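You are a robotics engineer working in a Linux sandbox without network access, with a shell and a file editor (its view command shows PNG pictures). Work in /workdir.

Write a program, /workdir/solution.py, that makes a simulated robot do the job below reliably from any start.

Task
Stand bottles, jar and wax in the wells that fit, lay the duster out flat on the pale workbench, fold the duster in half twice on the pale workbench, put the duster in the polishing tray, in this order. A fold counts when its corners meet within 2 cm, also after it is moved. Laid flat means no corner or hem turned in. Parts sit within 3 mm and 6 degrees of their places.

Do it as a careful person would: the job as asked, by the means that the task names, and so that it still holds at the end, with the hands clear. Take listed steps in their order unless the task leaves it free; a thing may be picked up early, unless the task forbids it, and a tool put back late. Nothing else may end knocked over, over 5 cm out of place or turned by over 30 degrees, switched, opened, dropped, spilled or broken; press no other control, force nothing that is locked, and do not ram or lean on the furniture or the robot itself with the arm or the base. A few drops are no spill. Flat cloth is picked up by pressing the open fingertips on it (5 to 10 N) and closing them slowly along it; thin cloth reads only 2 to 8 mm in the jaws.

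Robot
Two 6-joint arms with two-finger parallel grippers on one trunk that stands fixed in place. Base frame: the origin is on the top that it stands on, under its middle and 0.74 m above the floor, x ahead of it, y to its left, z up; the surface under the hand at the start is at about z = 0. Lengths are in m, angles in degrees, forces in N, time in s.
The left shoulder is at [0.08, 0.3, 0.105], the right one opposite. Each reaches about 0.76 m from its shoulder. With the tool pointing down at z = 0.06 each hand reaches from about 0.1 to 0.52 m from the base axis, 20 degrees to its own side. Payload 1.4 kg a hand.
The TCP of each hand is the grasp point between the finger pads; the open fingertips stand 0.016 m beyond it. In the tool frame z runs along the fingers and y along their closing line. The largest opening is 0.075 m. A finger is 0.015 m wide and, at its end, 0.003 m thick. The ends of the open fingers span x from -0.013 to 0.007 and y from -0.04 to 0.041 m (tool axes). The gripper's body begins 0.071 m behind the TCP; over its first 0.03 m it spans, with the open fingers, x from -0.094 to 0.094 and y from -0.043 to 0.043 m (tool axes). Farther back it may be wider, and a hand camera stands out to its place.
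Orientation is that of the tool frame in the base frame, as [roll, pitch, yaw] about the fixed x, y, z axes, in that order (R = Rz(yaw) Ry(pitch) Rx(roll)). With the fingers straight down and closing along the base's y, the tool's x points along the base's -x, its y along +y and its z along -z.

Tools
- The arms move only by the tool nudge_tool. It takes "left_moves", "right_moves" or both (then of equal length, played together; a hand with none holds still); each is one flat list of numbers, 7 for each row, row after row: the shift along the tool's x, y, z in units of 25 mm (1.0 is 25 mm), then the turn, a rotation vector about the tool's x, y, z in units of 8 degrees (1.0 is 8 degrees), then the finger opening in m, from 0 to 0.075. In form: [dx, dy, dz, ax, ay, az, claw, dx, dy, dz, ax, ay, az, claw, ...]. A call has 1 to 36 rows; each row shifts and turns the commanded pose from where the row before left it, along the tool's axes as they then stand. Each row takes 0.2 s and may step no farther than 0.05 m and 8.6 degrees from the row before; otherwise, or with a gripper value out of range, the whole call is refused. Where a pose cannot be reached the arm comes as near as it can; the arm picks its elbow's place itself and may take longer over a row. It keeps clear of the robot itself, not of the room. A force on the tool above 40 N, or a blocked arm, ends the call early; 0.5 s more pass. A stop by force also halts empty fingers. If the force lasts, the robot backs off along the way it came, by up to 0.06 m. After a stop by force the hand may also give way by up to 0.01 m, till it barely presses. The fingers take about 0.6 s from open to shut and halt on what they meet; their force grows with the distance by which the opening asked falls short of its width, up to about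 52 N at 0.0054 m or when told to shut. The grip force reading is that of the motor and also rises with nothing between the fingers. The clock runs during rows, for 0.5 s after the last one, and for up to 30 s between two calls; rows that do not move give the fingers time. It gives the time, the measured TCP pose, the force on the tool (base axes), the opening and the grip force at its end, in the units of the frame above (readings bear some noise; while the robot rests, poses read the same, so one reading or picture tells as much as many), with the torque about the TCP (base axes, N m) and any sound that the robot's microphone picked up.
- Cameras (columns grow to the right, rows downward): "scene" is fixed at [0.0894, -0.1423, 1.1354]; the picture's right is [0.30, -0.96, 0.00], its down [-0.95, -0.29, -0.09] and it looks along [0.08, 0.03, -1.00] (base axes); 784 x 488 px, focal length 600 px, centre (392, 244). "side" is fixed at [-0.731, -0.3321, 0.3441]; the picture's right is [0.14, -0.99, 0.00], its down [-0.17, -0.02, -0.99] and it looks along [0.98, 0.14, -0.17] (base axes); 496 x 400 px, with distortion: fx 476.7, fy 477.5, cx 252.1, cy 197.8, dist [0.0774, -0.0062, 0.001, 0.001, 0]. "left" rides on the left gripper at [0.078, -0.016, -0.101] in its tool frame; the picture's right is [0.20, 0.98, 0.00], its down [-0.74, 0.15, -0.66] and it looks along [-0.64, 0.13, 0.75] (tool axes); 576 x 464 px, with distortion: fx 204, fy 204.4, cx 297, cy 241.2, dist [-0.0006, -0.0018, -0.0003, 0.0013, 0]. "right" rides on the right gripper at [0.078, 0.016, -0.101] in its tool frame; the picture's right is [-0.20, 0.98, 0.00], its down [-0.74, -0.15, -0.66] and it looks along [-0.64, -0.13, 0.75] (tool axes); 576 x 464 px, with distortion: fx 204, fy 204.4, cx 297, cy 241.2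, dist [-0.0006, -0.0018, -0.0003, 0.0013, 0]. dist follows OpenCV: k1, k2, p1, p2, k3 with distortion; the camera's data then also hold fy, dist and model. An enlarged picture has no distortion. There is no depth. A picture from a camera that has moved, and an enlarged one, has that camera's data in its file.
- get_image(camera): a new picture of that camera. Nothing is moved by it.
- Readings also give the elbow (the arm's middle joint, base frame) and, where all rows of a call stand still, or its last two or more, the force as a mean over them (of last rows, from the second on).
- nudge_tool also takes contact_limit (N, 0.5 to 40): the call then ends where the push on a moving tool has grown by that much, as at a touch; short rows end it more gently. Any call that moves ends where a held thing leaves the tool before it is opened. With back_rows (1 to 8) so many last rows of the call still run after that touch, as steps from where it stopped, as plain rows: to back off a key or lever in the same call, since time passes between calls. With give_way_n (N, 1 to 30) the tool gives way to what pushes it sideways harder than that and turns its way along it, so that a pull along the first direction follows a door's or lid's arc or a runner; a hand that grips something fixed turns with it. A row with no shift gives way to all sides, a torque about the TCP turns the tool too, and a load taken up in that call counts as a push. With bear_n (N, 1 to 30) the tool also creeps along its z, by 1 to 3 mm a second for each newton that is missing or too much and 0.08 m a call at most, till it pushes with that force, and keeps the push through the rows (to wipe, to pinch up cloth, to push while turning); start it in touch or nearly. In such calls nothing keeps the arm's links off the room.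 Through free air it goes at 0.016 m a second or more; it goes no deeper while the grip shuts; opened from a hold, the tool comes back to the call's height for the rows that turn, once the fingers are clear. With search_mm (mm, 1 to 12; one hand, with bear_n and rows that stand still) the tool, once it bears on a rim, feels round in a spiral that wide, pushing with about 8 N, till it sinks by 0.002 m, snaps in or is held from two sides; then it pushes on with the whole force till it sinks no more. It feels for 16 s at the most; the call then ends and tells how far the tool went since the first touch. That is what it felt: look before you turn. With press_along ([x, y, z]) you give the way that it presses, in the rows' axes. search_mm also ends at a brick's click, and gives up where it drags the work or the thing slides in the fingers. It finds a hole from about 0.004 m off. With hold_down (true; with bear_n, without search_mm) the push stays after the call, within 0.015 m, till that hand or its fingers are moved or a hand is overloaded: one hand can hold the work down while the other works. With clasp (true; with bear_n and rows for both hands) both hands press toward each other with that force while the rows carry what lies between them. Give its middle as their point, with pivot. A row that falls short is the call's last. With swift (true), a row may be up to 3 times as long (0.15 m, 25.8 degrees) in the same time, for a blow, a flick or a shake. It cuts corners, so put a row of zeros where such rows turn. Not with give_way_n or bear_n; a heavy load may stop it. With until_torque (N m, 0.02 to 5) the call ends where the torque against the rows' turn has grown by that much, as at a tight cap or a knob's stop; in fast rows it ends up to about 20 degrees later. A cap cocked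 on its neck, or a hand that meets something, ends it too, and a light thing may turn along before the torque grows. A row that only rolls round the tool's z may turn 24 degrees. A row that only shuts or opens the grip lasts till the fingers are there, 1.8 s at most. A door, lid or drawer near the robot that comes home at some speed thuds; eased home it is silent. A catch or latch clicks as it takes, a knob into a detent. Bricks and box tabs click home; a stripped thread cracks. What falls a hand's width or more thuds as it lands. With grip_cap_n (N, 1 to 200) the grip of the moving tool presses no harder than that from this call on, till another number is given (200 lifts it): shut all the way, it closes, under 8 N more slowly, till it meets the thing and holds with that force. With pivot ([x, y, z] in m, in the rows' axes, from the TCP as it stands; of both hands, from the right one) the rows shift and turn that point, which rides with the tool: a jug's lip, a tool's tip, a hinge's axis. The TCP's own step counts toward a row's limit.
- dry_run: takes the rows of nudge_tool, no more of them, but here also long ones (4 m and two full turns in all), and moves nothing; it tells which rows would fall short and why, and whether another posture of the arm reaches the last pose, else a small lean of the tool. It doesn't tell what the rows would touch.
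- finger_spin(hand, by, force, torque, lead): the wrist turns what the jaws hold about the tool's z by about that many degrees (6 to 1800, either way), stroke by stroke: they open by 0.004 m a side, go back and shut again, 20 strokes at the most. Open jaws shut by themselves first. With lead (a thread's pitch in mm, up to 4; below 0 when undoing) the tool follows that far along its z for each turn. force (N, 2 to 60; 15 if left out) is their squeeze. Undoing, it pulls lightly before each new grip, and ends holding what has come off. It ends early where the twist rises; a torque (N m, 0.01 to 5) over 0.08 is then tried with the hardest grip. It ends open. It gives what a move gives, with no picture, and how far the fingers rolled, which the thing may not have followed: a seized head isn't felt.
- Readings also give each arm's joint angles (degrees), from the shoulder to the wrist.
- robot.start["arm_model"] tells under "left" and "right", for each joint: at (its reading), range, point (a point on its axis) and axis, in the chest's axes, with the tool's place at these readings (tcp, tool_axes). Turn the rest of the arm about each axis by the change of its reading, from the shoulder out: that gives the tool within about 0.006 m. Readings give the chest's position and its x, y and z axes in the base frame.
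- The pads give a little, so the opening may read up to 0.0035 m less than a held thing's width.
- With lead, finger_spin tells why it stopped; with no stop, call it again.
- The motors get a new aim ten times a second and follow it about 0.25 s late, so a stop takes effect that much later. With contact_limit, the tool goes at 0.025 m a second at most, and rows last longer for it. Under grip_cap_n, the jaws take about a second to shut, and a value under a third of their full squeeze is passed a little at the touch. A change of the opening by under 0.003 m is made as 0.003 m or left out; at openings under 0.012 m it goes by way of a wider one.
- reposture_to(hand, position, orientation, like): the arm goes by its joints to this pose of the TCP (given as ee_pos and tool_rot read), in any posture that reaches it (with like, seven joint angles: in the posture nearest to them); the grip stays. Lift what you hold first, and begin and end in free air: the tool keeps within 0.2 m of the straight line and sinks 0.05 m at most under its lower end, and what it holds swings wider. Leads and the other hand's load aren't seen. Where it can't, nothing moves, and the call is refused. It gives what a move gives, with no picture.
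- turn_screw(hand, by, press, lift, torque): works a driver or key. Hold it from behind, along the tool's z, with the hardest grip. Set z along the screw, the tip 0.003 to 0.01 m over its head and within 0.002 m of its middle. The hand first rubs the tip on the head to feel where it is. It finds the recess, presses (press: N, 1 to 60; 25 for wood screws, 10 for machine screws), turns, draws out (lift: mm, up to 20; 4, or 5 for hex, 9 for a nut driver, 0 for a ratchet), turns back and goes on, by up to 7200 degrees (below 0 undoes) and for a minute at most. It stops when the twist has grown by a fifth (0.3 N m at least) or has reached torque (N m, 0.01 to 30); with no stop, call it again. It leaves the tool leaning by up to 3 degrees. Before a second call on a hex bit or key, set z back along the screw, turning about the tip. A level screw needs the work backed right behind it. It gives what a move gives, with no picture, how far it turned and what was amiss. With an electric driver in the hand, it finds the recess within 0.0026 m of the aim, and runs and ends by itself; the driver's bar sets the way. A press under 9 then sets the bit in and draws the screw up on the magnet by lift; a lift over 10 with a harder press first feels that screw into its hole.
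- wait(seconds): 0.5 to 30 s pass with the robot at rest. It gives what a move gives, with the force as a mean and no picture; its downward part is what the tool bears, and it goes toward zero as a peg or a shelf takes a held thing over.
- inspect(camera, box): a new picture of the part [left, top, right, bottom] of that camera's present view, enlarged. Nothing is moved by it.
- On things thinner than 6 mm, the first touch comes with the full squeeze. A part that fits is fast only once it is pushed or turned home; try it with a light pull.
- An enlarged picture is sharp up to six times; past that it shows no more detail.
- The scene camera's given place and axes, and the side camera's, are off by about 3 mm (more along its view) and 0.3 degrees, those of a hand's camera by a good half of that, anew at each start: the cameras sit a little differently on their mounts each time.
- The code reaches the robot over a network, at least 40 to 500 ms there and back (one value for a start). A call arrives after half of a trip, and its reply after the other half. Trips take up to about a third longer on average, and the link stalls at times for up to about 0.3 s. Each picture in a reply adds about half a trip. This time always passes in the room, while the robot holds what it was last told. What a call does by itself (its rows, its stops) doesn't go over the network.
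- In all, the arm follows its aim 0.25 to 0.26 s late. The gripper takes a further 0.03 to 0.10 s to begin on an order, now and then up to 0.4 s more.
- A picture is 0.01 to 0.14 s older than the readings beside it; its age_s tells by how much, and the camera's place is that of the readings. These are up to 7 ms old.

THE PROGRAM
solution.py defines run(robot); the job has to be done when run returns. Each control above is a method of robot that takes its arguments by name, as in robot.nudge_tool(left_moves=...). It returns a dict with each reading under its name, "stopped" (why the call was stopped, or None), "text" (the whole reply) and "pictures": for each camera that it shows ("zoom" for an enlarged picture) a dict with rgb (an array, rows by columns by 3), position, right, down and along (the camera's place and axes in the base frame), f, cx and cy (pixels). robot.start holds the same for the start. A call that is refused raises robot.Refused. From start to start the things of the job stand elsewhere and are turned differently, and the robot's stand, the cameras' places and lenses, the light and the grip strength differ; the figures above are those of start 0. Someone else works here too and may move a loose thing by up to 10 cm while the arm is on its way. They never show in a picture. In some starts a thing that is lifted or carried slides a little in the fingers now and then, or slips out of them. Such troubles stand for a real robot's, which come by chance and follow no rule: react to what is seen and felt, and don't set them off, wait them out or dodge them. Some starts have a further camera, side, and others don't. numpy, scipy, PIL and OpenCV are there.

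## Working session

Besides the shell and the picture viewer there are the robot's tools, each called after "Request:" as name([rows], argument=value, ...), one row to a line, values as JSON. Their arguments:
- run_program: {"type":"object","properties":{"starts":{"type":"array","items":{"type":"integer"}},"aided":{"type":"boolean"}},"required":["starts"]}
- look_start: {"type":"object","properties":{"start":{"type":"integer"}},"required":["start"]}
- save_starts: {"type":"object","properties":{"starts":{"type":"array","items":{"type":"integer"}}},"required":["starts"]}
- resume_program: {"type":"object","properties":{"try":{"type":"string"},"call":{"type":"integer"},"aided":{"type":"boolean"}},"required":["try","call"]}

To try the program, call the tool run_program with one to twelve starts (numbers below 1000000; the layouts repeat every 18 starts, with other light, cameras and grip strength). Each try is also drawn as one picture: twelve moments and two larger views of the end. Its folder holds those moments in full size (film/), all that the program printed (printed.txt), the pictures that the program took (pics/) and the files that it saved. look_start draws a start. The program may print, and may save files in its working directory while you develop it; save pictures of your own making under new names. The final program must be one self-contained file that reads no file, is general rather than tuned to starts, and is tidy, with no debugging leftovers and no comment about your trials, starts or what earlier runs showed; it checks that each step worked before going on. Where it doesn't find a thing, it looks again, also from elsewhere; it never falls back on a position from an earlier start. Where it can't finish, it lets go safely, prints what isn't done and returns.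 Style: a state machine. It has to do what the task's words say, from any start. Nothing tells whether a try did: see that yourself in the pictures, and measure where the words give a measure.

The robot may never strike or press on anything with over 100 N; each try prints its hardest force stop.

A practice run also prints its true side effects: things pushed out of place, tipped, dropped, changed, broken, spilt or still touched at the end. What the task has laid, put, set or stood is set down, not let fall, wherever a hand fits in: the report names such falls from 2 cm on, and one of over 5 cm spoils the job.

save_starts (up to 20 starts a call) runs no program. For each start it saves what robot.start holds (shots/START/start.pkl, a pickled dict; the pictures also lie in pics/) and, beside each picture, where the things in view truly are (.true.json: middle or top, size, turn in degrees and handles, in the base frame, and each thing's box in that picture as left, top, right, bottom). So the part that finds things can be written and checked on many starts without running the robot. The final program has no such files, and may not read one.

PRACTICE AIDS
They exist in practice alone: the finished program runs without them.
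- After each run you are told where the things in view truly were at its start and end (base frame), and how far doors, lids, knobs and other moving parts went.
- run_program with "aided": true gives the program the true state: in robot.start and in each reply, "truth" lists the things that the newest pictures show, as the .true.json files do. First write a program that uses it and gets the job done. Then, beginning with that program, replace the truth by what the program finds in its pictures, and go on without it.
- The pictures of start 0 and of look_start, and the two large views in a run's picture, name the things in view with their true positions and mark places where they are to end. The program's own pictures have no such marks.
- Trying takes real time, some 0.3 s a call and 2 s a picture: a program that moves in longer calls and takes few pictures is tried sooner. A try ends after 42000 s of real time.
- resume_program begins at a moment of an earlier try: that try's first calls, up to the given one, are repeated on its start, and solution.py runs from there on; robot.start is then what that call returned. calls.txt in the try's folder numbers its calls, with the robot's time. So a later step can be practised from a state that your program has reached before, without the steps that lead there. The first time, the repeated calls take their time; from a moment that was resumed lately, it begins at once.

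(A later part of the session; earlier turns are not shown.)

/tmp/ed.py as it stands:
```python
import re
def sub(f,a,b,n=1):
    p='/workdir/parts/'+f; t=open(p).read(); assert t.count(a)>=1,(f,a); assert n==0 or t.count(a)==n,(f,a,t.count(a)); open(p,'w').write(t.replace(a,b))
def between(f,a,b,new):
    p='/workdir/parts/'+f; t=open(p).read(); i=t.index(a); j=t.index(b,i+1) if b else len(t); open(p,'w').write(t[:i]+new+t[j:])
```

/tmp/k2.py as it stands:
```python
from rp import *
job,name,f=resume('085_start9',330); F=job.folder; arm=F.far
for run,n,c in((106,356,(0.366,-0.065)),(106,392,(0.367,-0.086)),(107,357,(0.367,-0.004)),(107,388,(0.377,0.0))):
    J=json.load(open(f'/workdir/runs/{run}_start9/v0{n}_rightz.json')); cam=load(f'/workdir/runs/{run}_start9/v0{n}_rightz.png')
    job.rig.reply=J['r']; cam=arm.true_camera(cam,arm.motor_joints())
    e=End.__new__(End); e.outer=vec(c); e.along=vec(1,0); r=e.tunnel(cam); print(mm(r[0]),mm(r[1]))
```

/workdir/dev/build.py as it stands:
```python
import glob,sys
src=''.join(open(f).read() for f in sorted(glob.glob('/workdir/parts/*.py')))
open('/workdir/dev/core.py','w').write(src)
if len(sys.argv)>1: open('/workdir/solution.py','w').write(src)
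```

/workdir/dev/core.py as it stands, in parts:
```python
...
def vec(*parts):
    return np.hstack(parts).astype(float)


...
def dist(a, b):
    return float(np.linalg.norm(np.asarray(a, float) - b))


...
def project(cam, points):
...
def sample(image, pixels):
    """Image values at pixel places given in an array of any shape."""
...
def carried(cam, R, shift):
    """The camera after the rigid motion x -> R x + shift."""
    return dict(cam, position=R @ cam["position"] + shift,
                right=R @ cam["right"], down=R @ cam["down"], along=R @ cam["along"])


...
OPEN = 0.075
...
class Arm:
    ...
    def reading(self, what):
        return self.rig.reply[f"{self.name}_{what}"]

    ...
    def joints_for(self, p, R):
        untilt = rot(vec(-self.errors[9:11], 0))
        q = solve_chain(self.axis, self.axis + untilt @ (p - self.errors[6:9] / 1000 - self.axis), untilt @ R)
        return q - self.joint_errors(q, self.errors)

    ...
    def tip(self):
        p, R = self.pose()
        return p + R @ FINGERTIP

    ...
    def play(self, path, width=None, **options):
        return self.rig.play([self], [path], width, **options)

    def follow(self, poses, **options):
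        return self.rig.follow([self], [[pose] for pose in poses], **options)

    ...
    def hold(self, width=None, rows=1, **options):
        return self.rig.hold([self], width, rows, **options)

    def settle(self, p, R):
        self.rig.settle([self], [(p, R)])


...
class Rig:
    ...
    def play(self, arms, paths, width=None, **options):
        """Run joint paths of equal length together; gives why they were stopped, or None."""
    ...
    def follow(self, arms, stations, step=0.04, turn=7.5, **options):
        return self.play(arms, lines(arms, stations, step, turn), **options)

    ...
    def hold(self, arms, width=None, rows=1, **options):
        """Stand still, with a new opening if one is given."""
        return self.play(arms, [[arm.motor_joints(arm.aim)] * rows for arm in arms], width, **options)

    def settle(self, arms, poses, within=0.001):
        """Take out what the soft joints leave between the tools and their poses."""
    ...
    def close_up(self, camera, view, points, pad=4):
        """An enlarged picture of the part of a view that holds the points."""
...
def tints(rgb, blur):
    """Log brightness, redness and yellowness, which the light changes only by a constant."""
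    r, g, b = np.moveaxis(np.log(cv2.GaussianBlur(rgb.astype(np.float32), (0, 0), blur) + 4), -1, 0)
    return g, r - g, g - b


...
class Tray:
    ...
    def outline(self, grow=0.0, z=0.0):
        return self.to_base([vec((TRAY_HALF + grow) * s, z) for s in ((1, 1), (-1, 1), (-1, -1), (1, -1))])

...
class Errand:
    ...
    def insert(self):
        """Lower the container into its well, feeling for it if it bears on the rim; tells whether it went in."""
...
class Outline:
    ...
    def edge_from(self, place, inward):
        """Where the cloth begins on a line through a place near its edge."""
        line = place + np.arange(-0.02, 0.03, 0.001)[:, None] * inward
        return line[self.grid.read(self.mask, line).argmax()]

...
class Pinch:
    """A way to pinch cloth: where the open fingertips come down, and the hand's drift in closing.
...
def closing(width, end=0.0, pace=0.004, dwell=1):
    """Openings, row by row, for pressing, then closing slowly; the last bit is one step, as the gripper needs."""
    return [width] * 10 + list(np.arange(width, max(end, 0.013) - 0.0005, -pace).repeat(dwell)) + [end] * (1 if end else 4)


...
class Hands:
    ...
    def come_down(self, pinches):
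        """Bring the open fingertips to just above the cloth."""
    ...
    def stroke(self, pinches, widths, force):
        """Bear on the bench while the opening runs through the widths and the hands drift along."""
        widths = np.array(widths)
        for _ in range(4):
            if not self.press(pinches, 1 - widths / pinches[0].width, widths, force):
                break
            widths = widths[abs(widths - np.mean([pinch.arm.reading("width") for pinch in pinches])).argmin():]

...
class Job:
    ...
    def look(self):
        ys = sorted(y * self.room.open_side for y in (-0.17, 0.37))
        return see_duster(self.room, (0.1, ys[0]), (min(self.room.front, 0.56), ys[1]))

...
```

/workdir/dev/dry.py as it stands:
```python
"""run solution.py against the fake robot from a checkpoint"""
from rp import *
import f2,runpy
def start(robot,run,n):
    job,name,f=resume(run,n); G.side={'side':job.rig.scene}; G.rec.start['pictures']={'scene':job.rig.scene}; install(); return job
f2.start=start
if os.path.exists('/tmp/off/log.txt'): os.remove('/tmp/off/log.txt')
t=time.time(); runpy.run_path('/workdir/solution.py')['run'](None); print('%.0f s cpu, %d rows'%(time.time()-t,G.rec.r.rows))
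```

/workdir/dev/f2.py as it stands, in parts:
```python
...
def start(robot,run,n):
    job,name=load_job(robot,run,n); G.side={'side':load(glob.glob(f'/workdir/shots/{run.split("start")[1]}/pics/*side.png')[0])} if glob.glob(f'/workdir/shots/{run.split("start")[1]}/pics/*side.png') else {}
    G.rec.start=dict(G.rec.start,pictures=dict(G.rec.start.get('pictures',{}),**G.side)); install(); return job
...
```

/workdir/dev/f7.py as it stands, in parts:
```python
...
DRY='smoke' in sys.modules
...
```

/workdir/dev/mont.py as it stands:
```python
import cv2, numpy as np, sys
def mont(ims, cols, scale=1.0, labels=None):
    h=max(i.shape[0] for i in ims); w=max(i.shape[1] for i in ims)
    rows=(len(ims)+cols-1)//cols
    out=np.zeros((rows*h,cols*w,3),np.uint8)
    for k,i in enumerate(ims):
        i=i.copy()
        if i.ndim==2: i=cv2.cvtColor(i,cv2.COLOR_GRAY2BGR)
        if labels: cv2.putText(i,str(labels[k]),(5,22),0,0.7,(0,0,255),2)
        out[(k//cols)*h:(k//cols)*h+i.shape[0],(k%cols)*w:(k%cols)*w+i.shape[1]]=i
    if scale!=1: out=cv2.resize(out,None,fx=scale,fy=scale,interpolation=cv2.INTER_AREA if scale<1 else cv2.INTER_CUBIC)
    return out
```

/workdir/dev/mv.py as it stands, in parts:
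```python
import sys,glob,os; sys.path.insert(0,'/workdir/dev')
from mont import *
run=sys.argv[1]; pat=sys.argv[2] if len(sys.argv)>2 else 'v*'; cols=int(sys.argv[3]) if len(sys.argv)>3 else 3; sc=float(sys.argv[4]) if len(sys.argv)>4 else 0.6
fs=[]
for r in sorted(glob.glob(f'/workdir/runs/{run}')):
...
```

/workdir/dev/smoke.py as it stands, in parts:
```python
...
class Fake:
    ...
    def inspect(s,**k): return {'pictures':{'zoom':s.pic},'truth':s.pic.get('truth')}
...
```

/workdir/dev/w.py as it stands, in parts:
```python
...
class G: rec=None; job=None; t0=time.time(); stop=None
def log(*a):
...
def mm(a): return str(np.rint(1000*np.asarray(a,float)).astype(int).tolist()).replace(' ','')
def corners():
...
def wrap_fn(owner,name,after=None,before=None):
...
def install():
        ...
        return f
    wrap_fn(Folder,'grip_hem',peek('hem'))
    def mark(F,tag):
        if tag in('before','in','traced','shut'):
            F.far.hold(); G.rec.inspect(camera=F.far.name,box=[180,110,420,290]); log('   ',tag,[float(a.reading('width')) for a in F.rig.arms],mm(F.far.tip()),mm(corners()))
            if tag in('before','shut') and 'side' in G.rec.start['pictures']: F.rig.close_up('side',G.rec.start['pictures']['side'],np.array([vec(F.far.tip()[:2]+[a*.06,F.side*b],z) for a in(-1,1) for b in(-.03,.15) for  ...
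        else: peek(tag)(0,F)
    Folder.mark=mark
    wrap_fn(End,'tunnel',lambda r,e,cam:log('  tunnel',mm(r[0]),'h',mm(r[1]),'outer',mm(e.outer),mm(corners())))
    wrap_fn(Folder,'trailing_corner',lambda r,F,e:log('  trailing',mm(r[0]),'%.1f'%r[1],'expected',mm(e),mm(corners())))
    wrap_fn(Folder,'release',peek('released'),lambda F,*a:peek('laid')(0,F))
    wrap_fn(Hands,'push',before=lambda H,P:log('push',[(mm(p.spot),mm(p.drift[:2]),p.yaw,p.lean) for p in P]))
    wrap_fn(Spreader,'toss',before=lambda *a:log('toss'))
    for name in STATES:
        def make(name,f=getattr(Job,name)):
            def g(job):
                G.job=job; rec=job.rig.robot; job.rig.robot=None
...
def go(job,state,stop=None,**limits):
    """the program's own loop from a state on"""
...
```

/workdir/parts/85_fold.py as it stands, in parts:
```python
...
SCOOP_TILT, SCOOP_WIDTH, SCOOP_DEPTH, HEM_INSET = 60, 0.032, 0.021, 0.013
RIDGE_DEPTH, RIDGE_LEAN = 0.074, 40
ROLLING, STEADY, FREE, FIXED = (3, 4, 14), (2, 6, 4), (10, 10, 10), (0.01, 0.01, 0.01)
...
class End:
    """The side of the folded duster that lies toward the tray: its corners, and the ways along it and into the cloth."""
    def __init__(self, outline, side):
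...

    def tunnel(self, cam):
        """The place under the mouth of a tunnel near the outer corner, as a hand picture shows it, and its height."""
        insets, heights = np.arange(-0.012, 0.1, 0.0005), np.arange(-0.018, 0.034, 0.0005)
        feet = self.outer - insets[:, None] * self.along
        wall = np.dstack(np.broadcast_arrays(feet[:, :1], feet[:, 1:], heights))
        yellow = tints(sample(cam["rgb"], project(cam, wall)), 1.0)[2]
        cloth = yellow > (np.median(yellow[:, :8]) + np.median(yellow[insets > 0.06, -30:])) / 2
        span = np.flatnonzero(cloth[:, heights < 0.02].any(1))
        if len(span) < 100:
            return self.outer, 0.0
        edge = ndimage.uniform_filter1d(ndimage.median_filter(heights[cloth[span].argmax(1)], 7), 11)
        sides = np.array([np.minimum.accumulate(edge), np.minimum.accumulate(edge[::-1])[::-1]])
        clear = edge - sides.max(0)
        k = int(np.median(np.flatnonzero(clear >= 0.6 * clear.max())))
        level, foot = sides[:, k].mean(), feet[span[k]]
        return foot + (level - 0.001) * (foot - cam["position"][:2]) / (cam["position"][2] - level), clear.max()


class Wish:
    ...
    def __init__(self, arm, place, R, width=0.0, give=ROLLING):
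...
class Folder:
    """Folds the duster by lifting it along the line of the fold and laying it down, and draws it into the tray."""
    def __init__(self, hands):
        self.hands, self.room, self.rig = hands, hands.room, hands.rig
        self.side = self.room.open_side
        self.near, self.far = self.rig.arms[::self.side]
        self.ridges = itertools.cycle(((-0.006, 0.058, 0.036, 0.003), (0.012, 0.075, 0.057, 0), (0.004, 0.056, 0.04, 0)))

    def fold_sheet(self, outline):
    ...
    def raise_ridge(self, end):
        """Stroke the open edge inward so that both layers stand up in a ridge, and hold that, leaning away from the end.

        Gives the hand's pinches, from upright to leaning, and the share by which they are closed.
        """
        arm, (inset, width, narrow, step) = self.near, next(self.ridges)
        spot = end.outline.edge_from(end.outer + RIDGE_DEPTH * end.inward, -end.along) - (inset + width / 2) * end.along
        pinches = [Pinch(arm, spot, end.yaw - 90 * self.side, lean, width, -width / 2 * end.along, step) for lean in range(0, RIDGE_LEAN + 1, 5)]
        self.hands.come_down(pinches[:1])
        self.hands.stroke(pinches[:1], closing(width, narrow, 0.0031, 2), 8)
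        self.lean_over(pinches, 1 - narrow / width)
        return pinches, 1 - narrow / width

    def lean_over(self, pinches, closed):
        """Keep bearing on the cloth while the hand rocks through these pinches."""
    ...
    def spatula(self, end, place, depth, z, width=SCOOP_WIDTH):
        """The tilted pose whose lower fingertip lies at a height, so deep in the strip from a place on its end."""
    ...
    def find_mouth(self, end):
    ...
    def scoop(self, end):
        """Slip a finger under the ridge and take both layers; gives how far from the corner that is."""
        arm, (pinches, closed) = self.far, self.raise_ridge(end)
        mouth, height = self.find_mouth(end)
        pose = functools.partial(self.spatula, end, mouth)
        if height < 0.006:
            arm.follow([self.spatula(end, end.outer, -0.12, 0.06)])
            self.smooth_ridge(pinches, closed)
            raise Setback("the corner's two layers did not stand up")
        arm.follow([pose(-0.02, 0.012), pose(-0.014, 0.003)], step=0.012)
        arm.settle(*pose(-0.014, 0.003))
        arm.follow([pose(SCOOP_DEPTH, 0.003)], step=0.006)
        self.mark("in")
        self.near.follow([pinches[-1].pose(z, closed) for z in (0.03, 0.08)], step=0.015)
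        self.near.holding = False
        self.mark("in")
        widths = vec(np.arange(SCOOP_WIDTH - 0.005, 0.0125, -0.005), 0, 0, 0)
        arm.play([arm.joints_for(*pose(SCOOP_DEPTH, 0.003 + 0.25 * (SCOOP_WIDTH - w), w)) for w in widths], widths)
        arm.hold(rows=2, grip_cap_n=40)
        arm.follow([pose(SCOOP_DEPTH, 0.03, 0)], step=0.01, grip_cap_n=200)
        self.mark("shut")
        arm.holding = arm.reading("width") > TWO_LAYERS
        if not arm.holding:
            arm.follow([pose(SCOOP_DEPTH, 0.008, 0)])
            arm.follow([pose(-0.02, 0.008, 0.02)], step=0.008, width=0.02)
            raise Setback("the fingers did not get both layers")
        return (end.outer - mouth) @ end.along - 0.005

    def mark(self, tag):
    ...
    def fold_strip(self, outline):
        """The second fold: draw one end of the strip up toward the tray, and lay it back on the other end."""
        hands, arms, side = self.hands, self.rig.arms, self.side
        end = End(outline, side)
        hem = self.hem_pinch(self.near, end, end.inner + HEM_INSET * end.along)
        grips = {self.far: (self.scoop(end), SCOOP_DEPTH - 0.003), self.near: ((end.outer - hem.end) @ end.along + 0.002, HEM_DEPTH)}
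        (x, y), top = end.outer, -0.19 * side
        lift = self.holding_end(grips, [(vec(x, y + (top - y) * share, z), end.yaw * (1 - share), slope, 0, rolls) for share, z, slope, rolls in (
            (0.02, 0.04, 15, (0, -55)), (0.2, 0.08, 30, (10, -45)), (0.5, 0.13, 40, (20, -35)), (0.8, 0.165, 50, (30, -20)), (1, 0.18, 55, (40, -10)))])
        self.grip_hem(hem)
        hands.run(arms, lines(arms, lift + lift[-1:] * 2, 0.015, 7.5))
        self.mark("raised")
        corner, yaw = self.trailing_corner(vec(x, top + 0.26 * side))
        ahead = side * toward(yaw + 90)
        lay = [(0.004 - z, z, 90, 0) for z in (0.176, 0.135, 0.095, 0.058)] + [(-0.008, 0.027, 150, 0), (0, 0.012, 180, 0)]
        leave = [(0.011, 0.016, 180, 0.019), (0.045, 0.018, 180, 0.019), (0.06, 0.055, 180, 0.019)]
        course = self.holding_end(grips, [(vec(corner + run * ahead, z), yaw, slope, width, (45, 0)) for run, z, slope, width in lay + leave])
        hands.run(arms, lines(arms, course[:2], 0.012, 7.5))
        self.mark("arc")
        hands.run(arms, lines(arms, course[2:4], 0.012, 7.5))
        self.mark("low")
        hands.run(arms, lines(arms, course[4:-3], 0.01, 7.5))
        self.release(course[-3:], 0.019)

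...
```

View /workdir/view/m.png

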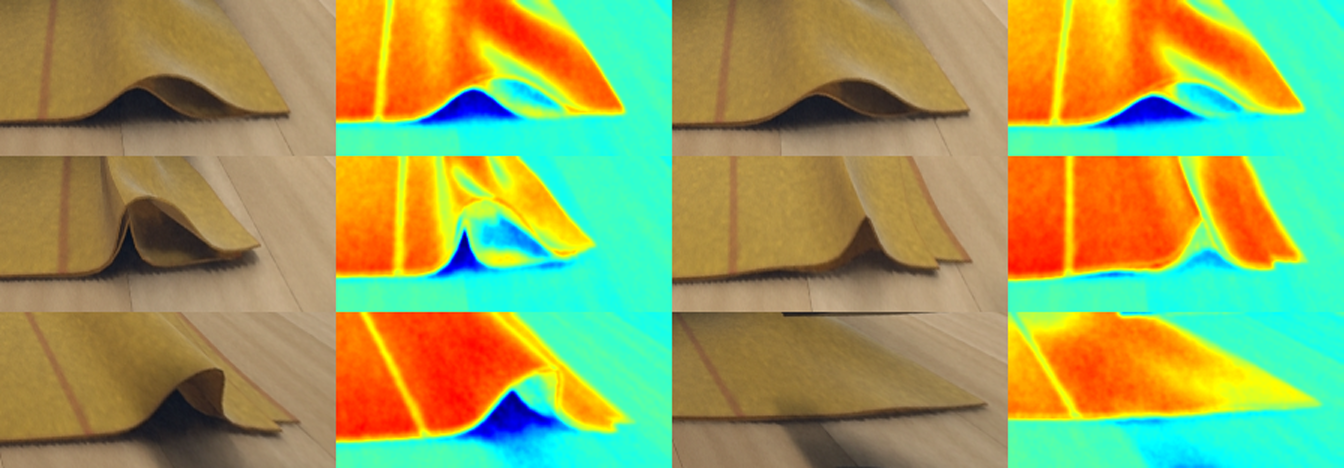

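```bash
cd /workdir; cat > /tmp/e.py <<'E'
from ed import *
f='85_fold.py'
sub(f,'''        yellow = tints(sample(cam["rgb"], project(cam, wall)), 1.0)[2]
        cloth = yellow > (np.median(yellow[:, :8]) + np.median(yellow[insets > 0.06, -30:])) / 2
''','''        yellow = tints(sample(cam["rgb"], project(cam, wall)), 0.8)[2]
        wood, weave = np.median(yellow[:, :8]), np.median(yellow[insets > 0.06, -30:])
        cloth = (yellow - np.minimum.accumulate(yellow, 1) > (weave - wood) / 2) & (yellow > wood - 0.03)
''')
sub(f,"        self.ridges = itertools.cycle(((-0.006, 0.058, 0.036, 0.003), (0.012, 0.075, 0.057, 0), (0.004, 0.056, 0.04, 0)))\n","        self.ridges = itertools.cycle(((0.012, 0.055), (0.016, 0.052), (0.012, 0.049)))\n")
sub(f,'''        arm, (inset, width, narrow, step) = self.near, next(self.ridges)
        spot = end.outline.edge_from(end.outer + RIDGE_DEPTH * end.inward, -end.along) - (inset + width / 2) * end.along
        pinches = [Pinch(arm, spot, end.yaw - 90 * self.side, lean, width, -width / 2 * end.along, step) for lean in range(0, RIDGE_LEAN + 1, 5)]
        self.hands.come_down(pinches[:1])
        self.hands.stroke(pinches[:1], closing(width, narrow, 0.0031, 2), 8)
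        self.lean_over(pinches, 1 - narrow / width)
        return pinches, 1 - narrow / width
''','''        inset, width = next(self.ridges)
        spot = end.outline.edge_from(end.outer + RIDGE_DEPTH * end.inward, -end.along) - (inset + OPEN / 2) * end.along
        pinches = [Pinch(self.near, spot, end.yaw - 90 * self.side, lean, OPEN, -OPEN / 2 * end.along) for lean in range(0, RIDGE_LEAN + 1, 5)]
        self.hands.come_down(pinches[:1])
        self.hands.stroke(pinches[:1], closing(OPEN, width, 0.0033, 2), 8)
        self.lean_over(pinches, 1 - width / OPEN)
        return pinches, 1 - width / OPEN
''')
sub(f,'''        self.mark("in")
        self.near.follow([pinches[-1].pose(z, closed) for z in (0.03, 0.08)], step=0.015)
        self.near.holding = False
        self.mark("in")
''','''        self.mark("in")
        pose = functools.partial(self.spatula, end, end.outer - SCOOP_INSET * end.along)
        arm.follow([self.spatula(end, mouth, SCOOP_DEPTH, 0.009), pose(SCOOP_DEPTH, 0.009)], step=0.005)
        self.mark("in")
''')
sub(f,'''        arm.play([arm.joints_for(*pose(SCOOP_DEPTH, 0.003 + 0.25 * (SCOOP_WIDTH - w), w)) for w in widths], widths)
        arm.hold(rows=2, grip_cap_n=40)
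        arm.follow([pose(SCOOP_DEPTH, 0.03, 0)], step=0.01, grip_cap_n=200)
''','''        arm.play([arm.joints_for(*pose(SCOOP_DEPTH, 0.009 + 0.15 * (SCOOP_WIDTH - w), w)) for w in widths], widths)
        arm.hold(rows=2, grip_cap_n=40)
        self.near.follow([pinches[-1].pose(z, closed) for z in (0.03, 0.08)], step=0.015)
        self.near.holding = False
        arm.follow([pose(SCOOP_DEPTH, 0.03, 0)], step=0.01, grip_cap_n=200)
''')
sub(f,"        return (end.outer - mouth) @ end.along - 0.005\n","")
sub(f,'''"""Slip a finger under the ridge and take both layers; gives how far from the corner that is."""''','''"""Slip a finger under a ridge, slide it out to the open corner, and take both layers there."""''')
sub(f,"        grips = {self.far: (self.scoop(end), SCOOP_DEPTH - 0.003),","        self.scoop(end)\n        grips = {self.far: (SCOOP_INSET, SCOOP_DEPTH - 0.003),")
sub(f,"RIDGE_DEPTH, RIDGE_LEAN = 0.074, 40","RIDGE_DEPTH, RIDGE_LEAN, SCOOP_INSET = 0.074, 40, 0.016")
E
dev/py /tmp/e.py; python3 dev/build.py; sed -i 's/for run,n,c in(.*/for run,n,c in[(111,353,(0.375,-0.005)),(111,409,(0.378,-0.011)),(111,370,(0.371,-0.008)),(110,352,(0.373,-0.004)),(108,353,(0.37,-0.003)),(106,356,(0.366,-0.065)),(106,392,(0.367,-0.086)),(107,357,(0.367,-0.004)),(107,388,(0.377,0.0))]:/; s/print(mm(r\[0\]),mm(r\[1\]))/print(run,n,mm(e.outer-r[0]),mm(r[1]))/' /tmp/k2.py; dev/py /tmp/k2.py
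cat > solution.py <<'E'
import sys; sys.path.insert(0,'/workdir/dev')
import f2,os
from f7 import *
def run(robot):
    job=f2.start(robot,'085_start9',330); job.folder.__init__(job.hands); F=job.folder
    if DRY:
        G.rec.r.pic=carried(G.rec.r.pic,np.eye(3),vec(-0.005,0.153,0)); End.tunnel=lambda e,cam:(e.outer-0.05*e.along,0.012); core.hand_picture=lambda rig,arm: G.rec.r.pic
        return F.fold_strip(job.look())
    go(job,'fold_again',fold_again=4,park_tray=0,spread_duster=0,bring_tray=3,stow_duster=2,return_tray=1)
E
dev/py dev/dry.py 2>&1 | tail -5; cut -c1-150 /tmp/off/log.txt | head -30
```

```text
111 353 [55,7] 9
111 409 [48,7] 7
111 370 [48,6] 0
110 352 [58,6] 9
108 353 [36,6] 7
106 356 [29,6] 12
106 392 [44,7] 13
107 357 [2,0] 0
107 388 [25,6] 3
4 s cpu, 325 rows
334 see [[374,205,1],[373,-152,1],[374,-155,4],[374,199,6]] 0.51 top 0.006 share 0.50 [353,176,356,176] stray 3 whole 0 [357, 360, 7, 4, 351, 354]
346     in [0.055, 0.032] [323,30,17] [[374,205,1],[373,-152,1],[374,-155,4],[374,199,6]]
349     in [0.055, 0.032] [357,30,23] [[374,205,1],[373,-152,1],[374,-155,4],[374,199,6]]
355     shut [0.055, 0.0019] [357,22,30] [[374,205,1],[373,-152,1],[374,-155,4],[374,199,6]]
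363   hem [0.0019, 0.0019] ['[210,33,23]', '[357,22,20]'] [[374,205,1],[373,-152,1],[374,-155,4],[374,199,6]] [357, 360, 7, 4, 351, 354]
365   raised [0.0019, 0.0019] ['[208,-172,154]', '[357,-180,165]'] [[374,205,1],[373,-152,1],[374,-155,4],[374,199,6]] [357, 360, 7, 4, 351, 354]
366   trailing [373,70] 0.0 expected [373,70] [[374,205,1],[373,-152,1],[374,-155,4],[374,199,6]]
368   arc [0.0019, 0.0019] ['[208,-61,103]', '[357,-61,117]'] [[374,205,1],[373,-152,1],[374,-155,4],[374,199,6]] [357, 360, 7, 4, 351, 354]
370   low [0.0019, 0.0019] ['[208,16,26]', '[357,16,40]'] [[374,205,1],[373,-152,1],[374,-155,4],[374,199,6]] [357, 360, 7, 4, 351, 354]
372   laid [0.0019, 0.0019] ['[208,38,12]', '[357,52,12]'] [[374,205,1],[373,-152,1],[374,-155,4],[374,199,6]] [357, 360, 7, 4, 351, 354]
374   released [np.float64(0.019), np.float64(0.019)] ['[208,98,55]', '[357,112,55]'] [[374,205,1],[373,-152,1],[374,-155,4],[374,199,6]] [357, 360, 7
```

```bash
cd /workdir; cat > /tmp/e.py <<'E'
from ed import *
f='85_fold.py'
sub(f,'''"""The place under the mouth of a tunnel near the outer corner, as a hand picture shows it, and its height."""''','''"""What a hand picture shows of a tunnel near the outer corner: the place of its mouth, that corner, and its height."""''')
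sub(f,"            return self.outer, 0.0\n","            return self.outer, self.outer, 0.0\n")
sub(f,'''        level, foot = sides[:, k].mean(), feet[span[k]]
        return foot + (level - 0.001) * (foot - cam["position"][:2]) / (cam["position"][2] - level), clear.max()
''','''        level, places = sides[:, k].mean(), feet[span[[k, 0]]]
        return *(places + (level - 0.001) * (places - cam["position"][:2]) / (cam["position"][2] - level)), clear.max()
''')
sub(f,"mouth, height = self.find_mouth(end)","mouth, corner, height = self.find_mouth(end)")
sub(f,"end, end.outer - SCOOP_INSET * end.along)","end, corner - (SCOOP_INSET - 0.003) * end.along)")
E
dev/py /tmp/e.py; python3 dev/build.py; sed -i "s/log('  tunnel',mm(r\[0\]),'h',mm(r\[1\])/log('  tunnel',mm(r[0]),'corner',mm(r[1]),'h',mm(r[2])/" dev/w.py; sed -i 's/mm(r\[1\]))/mm(e.outer-r[1]),mm(r[2]))/' /tmp/k2.py; dev/py /tmp/k2.py; sed -i 's/(e.outer-0.05\*e.along,0.012)/(e.outer-0.05*e.along,e.outer,0.012)/' solution.py; dev/py dev/dry.py | tail -3
```

```text
111 353 [55,7] [7,7] 9
111 409 [48,7] [5,7] 7
111 370 [48,6] [-1,6] 0
110 352 [58,6] [16,6] 9
108 353 [36,6] [6,6] 7
106 356 [29,6] [2,6] 12
106 392 [44,7] [13,7] 13
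107 357 [2,0] [-3,0] 0
107 388 [25,6] [9,6] 3
4 s cpu, 326 rows
```

Request:
resume_program(try="085_start9", call=330, aided=true)

```text
start 9: the program ran to its end; ended at 783 s after 87 calls; force stops 0; side effects: none; picture: runs/112_start9/film.png
truly, at the start (base frame, m): polishing tray middle [0.243, -0.012, 0.014], turned 29.0 degrees; shellac bottle middle [0.284, 0.028, 0.054], turned 29.0 degrees; oil bottle middle [0.244, -0.119, 0.046], turned 29.0 degrees; pumice jar middle [0.323, -0.065, 0.034], turned 29.0 degrees; wax stick middle [0.201, -0.029, 0.044], turned 29.0 degrees; duster middle [0.294, 0.571, 0.017], its own corners [[0.241, 0.458, 0.001], [0.215, 0.587, 0.001], [0.411, 0.645, 0.001], [0.406, 0.59, 0.001]], 27% lying open; pale workbench top [0.16, 0.345, 0.0], turned -90.0 degrees; polishing tray top [0.26, -0.043, 0.006], turned 29.0 degrees
truly, at the end (base frame, m): polishing tray middle [0.279, -0.295, 0.014], turned 90.0 degrees; shellac bottle middle [0.162, -0.38, 0.054], turned 61.0 degrees; oil bottle middle [0.162, -0.325, 0.046], turned 78.0 degrees; pumice jar middle [0.162, -0.265, 0.034], turned 86.0 degrees; wax stick middle [0.162, -0.205, 0.044], turned 97.0 degrees; duster middle [0.277, -0.004, 0.004], its own corners [[0.365, 0.071, 0.001], [0.37, 0.06, 0.021], [0.367, 0.085, 0.001], [0.365, 0.065, 0.002]], 26% lying open; pale workbench top [0.16, 0.345, 0.0], turned -90.0 degrees; polishing tray top [0.315, -0.295, 0.006], turned 90.0 degrees; yellow plug middle [0.385, 0.753, 0.007], turned 90.0 degrees
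```

```bash
cd /workdir; cut -c1-200 runs/112_start9/log.txt; python3 dev/mv.py 112_start9 'v*right*,v*side*,o*' 6 0.5
```

```text
330 == fold_again t=629 wall 4 cpu 0
333 see [[374,205,1],[373,-152,1],[374,-155,4],[374,199,6]] 0.51 top 0.006 share 0.50 [177,354,175,354] stray 3 whole 1 [357, 360, 7, 4, 351, 354]
333 push [('[291,25]', '[-9,152]', -90, 0)]
340 == fold_again t=652 wall 55 cpu 1
342 see [[368,349,1],[365,-3,1],[367,-6,5],[368,344,6]] 0.52 top 0.006 share 0.49 [175,351,176,351] stray 4 whole 1 [352, 355, 7, 5, 347, 350]
354   tunnel [323,-10] corner [366,-10] h 6 outer [371,-4] [[368,347,1],[364,-3,1],[365,-6,2],[368,341,5]]
359   XX Setback("the corner's two layers did not stand up") < scoop < fold_strip < fold_again
361 == fold_again t=689 wall 145 cpu 1
364 see [[368,346,1],[366,-6,1],[365,-8,6],[368,340,6]] 0.53 top 0.008 share 0.49 [176,349,175,352] stray 3 whole 1 [352, 354, 7, 5, 346, 348]
373   tunnel [314,-12] corner [360,-11] h 10 outer [369,-5] [[369,342,1],[357,-7,1],[359,-10,5],[369,337,5]]
380     in [0.0506, 0.032] [313,16,18] [[369,342,1],[350,-3,1],[352,-9,1],[369,337,5]]
383     in [0.0506, 0.032] [348,18,24] [[369,342,1],[364,3,2],[366,-2,22],[368,336,5]]
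389     shut [0.0506, 0.0019] [348,10,29] [[368,342,1],[356,-3,19],[365,-4,39],[368,336,5]]
402   hem [0.0086, 0.0019] ['[207,24,9]', '[349,10,20]'] [[362,340,1],[357,-5,12],[367,-3,30],[362,333,6]] [345, 344, 8, 20, 338, 336]
404   raised [0.0083, 0.0019] ['[207,-171,150]', '[353,-178,164]'] [[363,70,1],[368,-192,167],[368,-182,184],[363,62,6]] [310, 311, 9, 19, 300, 302]
405   trailing [367,70] 1.8 expected [369,70] [[363,70,1],[368,-192,167],[368,-182,184],[363,62,6]]
407   arc [0.0083, 0.0019] ['[208,-66,99]', '[352,-63,118]'] [[363,70,1],[366,-79,123],[369,-65,137],[363,63,6]] [192, 191, 8, 20, 184, 183]
409   low [0.0083, 0.0019] ['[207,9,23]', '[350,14,43]'] [[363,70,1],[358,-4,49],[368,13,60],[363,63,6]] [88, 82, 8, 22, 79, 73]
411   laid [0.008, 0.0019] ['[206,32,8]', '[350,50,15]'] [[363,71,1],[361,33,24],[369,49,30],[363,64,3]] [44, 36, 7, 18, 37, 31]
413   released [0.0186, 0.0195] ['[201,93,50]', '[348,112,56]'] [[365,71,1],[370,60,21],[367,85,1],[365,65,2]] [23, 14, 6, 32, 20, 20]
413 == bring_tray t=774 wall 457 cpu 5
417 see [[365,71,1],[370,60,21],[367,85,1],[365,65,2]] 0.26 top 0.025 share 0.25 [175,190,183,161] stray 9 whole 1 [23, 14, 6, 32, 20, 20]
417 limit park_tray
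417 end
16
```

View /workdir/view/m.png

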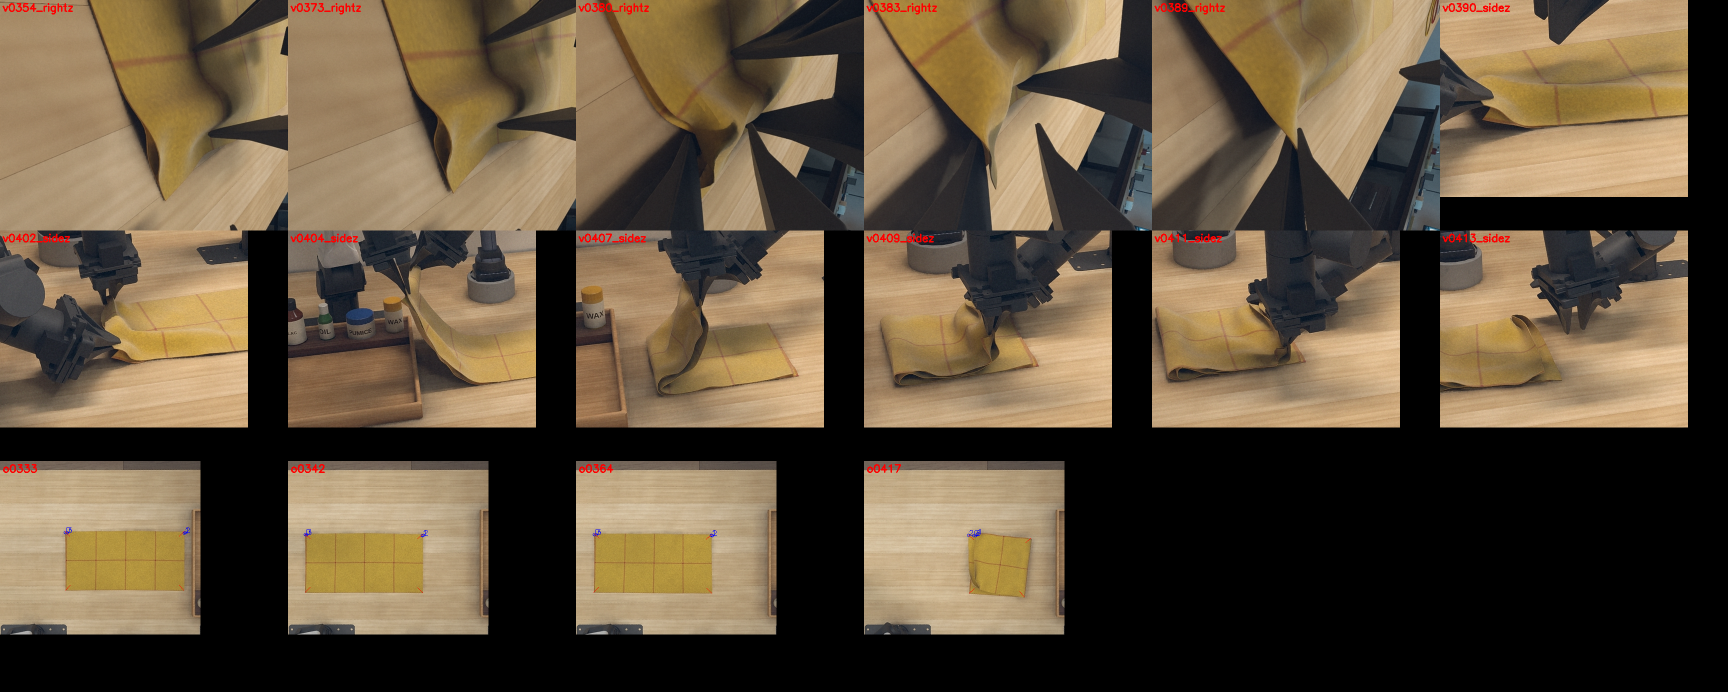

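```bash
cd /workdir
cat > dev/f9.py <<'E'
from f7 import *
def eye(F,arm,tag,side=False):
    G.rec.inspect(camera=arm.name,box=[230,150,370,260]); C=corners(); log('   ',tag,float(arm.reading('width')),float(arm.reading('grasp_force')),mm(arm.tip()),mm(C[1:3]),mm(dist(C[1],C[2])))
    if side: F.rig.close_up('side',G.side['side'],np.array([vec(arm.tip()[:2]+[a*.03,b*.04],z) for a in(-1,1) for b in(-1,1) for z in(0,.05)]))
def scoop(F,end):
    arm,(pinches,closed)=F.far,F.raise_ridge(end); mouth,corner,height=F.find_mouth(end); D=SCOOP_DEPTH
    pose=functools.partial(F.spatula,end,mouth)
    arm.follow([pose(-0.02,0.012),pose(-0.014,0.003)],step=0.012); arm.settle(*pose(-0.014,0.003)); arm.follow([pose(D,0.003)],step=0.006); eye(F,arm,'in')
    arm.follow([pose(D,0.012)],step=0.005); eye(F,arm,'lifted',True)
    for inset in(0.02,0.012,0.005):
        pose=functools.partial(F.spatula,end,corner-inset*end.along); arm.follow([pose(D,0.012)],step=0.004); eye(F,arm,'traced %d'%(1000*inset),True)
    arm.play([arm.joints_for(*pose(D,0.012,w)) for w in(0.025,0.018,0.013)],[0.025,0.018,0.013])
    for w in(0.003,):
        arm.play([arm.joints_for(*pose(D,0.012,w))]*4,w); eye(F,arm,'ask %.1f'%(1000*w),True)
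    F.near.follow([pinches[-1].pose(z,closed) for z in(0.03,0.08)],step=0.015); F.near.holding=False
    arm.follow([pose(D,0.025,0)],step=0.01); eye(F,arm,'up',True)
    for w in(0.0015,0.0):
        arm.hold(0.008,2); arm.hold(w,5); eye(F,arm,'ask %.1f'%(1000*w),True)
    arm.hold(rows=2,grip_cap_n=40); arm.hold(rows=2,grip_cap_n=200); eye(F,arm,'full',True)
    arm.hold(rows=4,grip_cap_n=6); eye(F,arm,'cap 6',True)
    arm.holding=True
E
cat > /tmp/e.py <<'E'
from ed import *
f='85_fold.py'
sub(f,"leave = [(0.011, 0.016, 180, 0.019), (0.045, 0.018, 180, 0.019), (0.06, 0.055, 180, 0.019)]","leave = [(0.011, 0.012, 180, 0.019), (0.045, 0.01, 180, 0.019), (0.06, 0.055, 180, 0.019)]")
sub(f,"(SCOOP_INSET, SCOOP_DEPTH - 0.003)","(SCOOP_INSET, SCOOP_DEPTH + 0.003)")
sub(f,"((0.012, 0.055), (0.016, 0.052), (0.012, 0.049))","((0.014, 0.053), (0.016, 0.05), (0.012, 0.05))")
sub(f,"0.074, 40, 0.016","0.074, 40, 0.01")
E
dev/py /tmp/e.py; python3 dev/build.py
cat > solution.py <<'E'
import sys; sys.path.insert(0,'/workdir/dev')
import f2,os
from f9 import *
def run(robot):
    job=f2.start(robot,'085_start9',330); job.folder.__init__(job.hands); F=job.folder; Folder.scoop=scoop
    wrap_fn(Hands,'stroke',before=lambda H,P,w,f:eye(F,F.near,'hem0') if P[0].step else 0,after=lambda r,H,P,w,f:eye(F,F.near,'hem1') if P[0].step else 0)
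    if DRY:
        G.rec.r.pic=carried(G.rec.r.pic,np.eye(3),vec(-0.005,0.153,0)); End.tunnel=lambda e,cam:(e.outer-0.05*e.along,e.outer,0.012); core.hand_picture=lambda rig,arm: G.rec.r.pic
        return F.fold_strip(job.look())
    go(job,'fold_again',stop='bring_tray',fold_again=2,park_tray=0,spread_duster=0); job.look()
E
dev/py dev/dry.py 2>&1 | tail -5
```

```text
5 s cpu, 352 rows
```

Request:
resume_program(try="085_start9", call=330, aided=true)

```text
start 9: the program ran to its end; ended at 756 s after 89 calls; force stops 0; side effects: none; picture: runs/113_start9/film.png
truly, at the start (base frame, m): polishing tray middle [0.243, -0.012, 0.014], turned 29.0 degrees; shellac bottle middle [0.284, 0.028, 0.054], turned 29.0 degrees; oil bottle middle [0.244, -0.119, 0.046], turned 29.0 degrees; pumice jar middle [0.323, -0.065, 0.034], turned 29.0 degrees; wax stick middle [0.201, -0.029, 0.044], turned 29.0 degrees; duster middle [0.294, 0.571, 0.017], its own corners [[0.241, 0.458, 0.001], [0.215, 0.587, 0.001], [0.411, 0.645, 0.001], [0.406, 0.59, 0.001]], 27% lying open; pale workbench top [0.16, 0.345, 0.0], turned -90.0 degrees; polishing tray top [0.26, -0.043, 0.006], turned 29.0 degrees
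truly, at the end (base frame, m): polishing tray middle [0.279, -0.295, 0.014], turned 90.0 degrees; shellac bottle middle [0.162, -0.38, 0.054], turned 61.0 degrees; oil bottle middle [0.162, -0.325, 0.046], turned 78.0 degrees; pumice jar middle [0.162, -0.265, 0.034], turned 86.0 degrees; wax stick middle [0.162, -0.205, 0.044], turned 97.0 degrees; duster middle [0.264, 0.017, 0.004], its own corners [[0.364, 0.087, 0.001], [0.348, 0.076, 0.015], [0.365, 0.086, 0.004], [0.363, 0.082, 0.002]], 26% lying open; pale workbench top [0.16, 0.345, 0.0], turned -90.0 degrees; polishing tray top [0.315, -0.295, 0.006], turned 90.0 degrees; yellow plug middle [0.385, 0.753, 0.007], turned 90.0 degrees; yellow plug middle [0.385, 0.807, 0.007], turned 90.0 degrees
```

```bash
cd /workdir; cut -c1-200 runs/113_start9/log.txt; python3 dev/mv.py 113_start9 'v*right*,v*left*,v*side*,o*' 8 0.4
```

```text
330 == fold_again t=629 wall 4 cpu 0
333 see [[374,205,1],[373,-152,1],[374,-155,4],[374,199,6]] 0.51 top 0.006 share 0.50 [177,354,175,354] stray 3 whole 1 [357, 360, 7, 4, 351, 354]
333 push [('[291,25]', '[-9,152]', -90, 0)]
340 == fold_again t=652 wall 52 cpu 1
342 see [[372,349,1],[367,-4,1],[368,-7,5],[372,343,6]] 0.52 top 0.006 share 0.49 [175,349,176,352] stray 3 whole 1 [353, 356, 7, 5, 347, 350]
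351   tunnel [316,-10] corner [363,-10] h 11 outer [372,-4] [[373,346,1],[357,-6,1],[360,-8,5],[372,341,5]]
355     in 0.032 0.1 [316,18,16] [[347,-1,1],[359,-7,7]] 15
357     lifted 0.032 0.1 [317,19,24] [[341,0,3],[360,-6,13]] 22
360     traced 20 0.032 0.0 [344,20,24] [[351,4,19],[369,0,25]] 19
363     traced 12 0.032 0.1 [352,20,24] [[353,1,19],[368,-2,20]] 15
366     traced 5 0.032 0.0 [359,20,24] [[356,2,19],[370,-1,20]] 14
370     ask 3.0 0.0026 1.1 [359,12,12] [[355,1,20],[369,-1,22]] 14
374     up 0.0026 1.5 [359,12,22] [[355,0,29],[369,-2,31]] 14
378     ask 1.5 0.0019 38.3 [358,11,22] [[353,0,29],[366,-3,32]] 14
382     ask 0.0 0.0019 51.4 [359,12,23] [[355,2,30],[369,-2,32]] 15
386     full 0.0019 51.2 [359,12,23] [[355,2,30],[369,-2,32]] 15
389     cap 6 0.0022 7.5 [358,11,22] [[354,1,29],[368,-2,31]] 14
399     hem0 0.0406 0.1 [210,8,11] [[355,2,27],[369,-2,29]] 15
401     hem1 0.0019 50.8 [209,23,0] [[355,2,27],[369,-2,29]] 15
404   hem [0.0019, 0.0022] ['[210,28,9]', '[359,12,20]'] [[362,341,1],[355,2,27],[369,-2,29],[362,335,6]] [340, 344, 7, 14, 333, 337]
406   raised [0.0019, 0.0022] ['[210,-169,150]', '[364,-175,159]'] [[362,78,1],[358,-178,171],[371,-178,176],[362,72,6]] [307, 310, 7, 13, 299, 302]
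407   trailing [364,78] 2.3 expected [372,70] [[362,78,1],[358,-178,171],[371,-178,176],[362,72,6]]
409   arc [0.0019, 0.0022] ['[207,-57,97]', '[359,-54,110]'] [[362,78,1],[355,-57,123],[368,-56,127],[362,72,6]] [182, 184, 7, 13, 174, 176]
411   low [0.0019, 0.0022] ['[204,19,22]', '[356,23,34]'] [[362,78,1],[354,20,47],[367,21,50],[362,72,6]] [74, 75, 7, 13, 66, 67]
413   laid [0.0016, 0.0026] ['[203,40,8]', '[355,52,15]'] [[362,79,1],[354,49,28],[368,49,29],[362,73,4]] [41, 41, 6, 14, 34, 35]
415   released [0.0192, 0.0186] ['[199,101,50]', '[353,115,56]'] [[364,87,1],[348,76,15],[365,86,4],[363,82,2]] [23, 3, 5, 22, 20, 4]
415 == bring_tray t=747 wall 464 cpu 5
415 end
419 see [[364,87,1],[348,76,15],[365,86,4],[363,82,2]] 0.26 top 0.034 share 0.25 [177,174,175,174] stray 3 whole 1 [23, 3, 5, 22, 20, 4]
33
```

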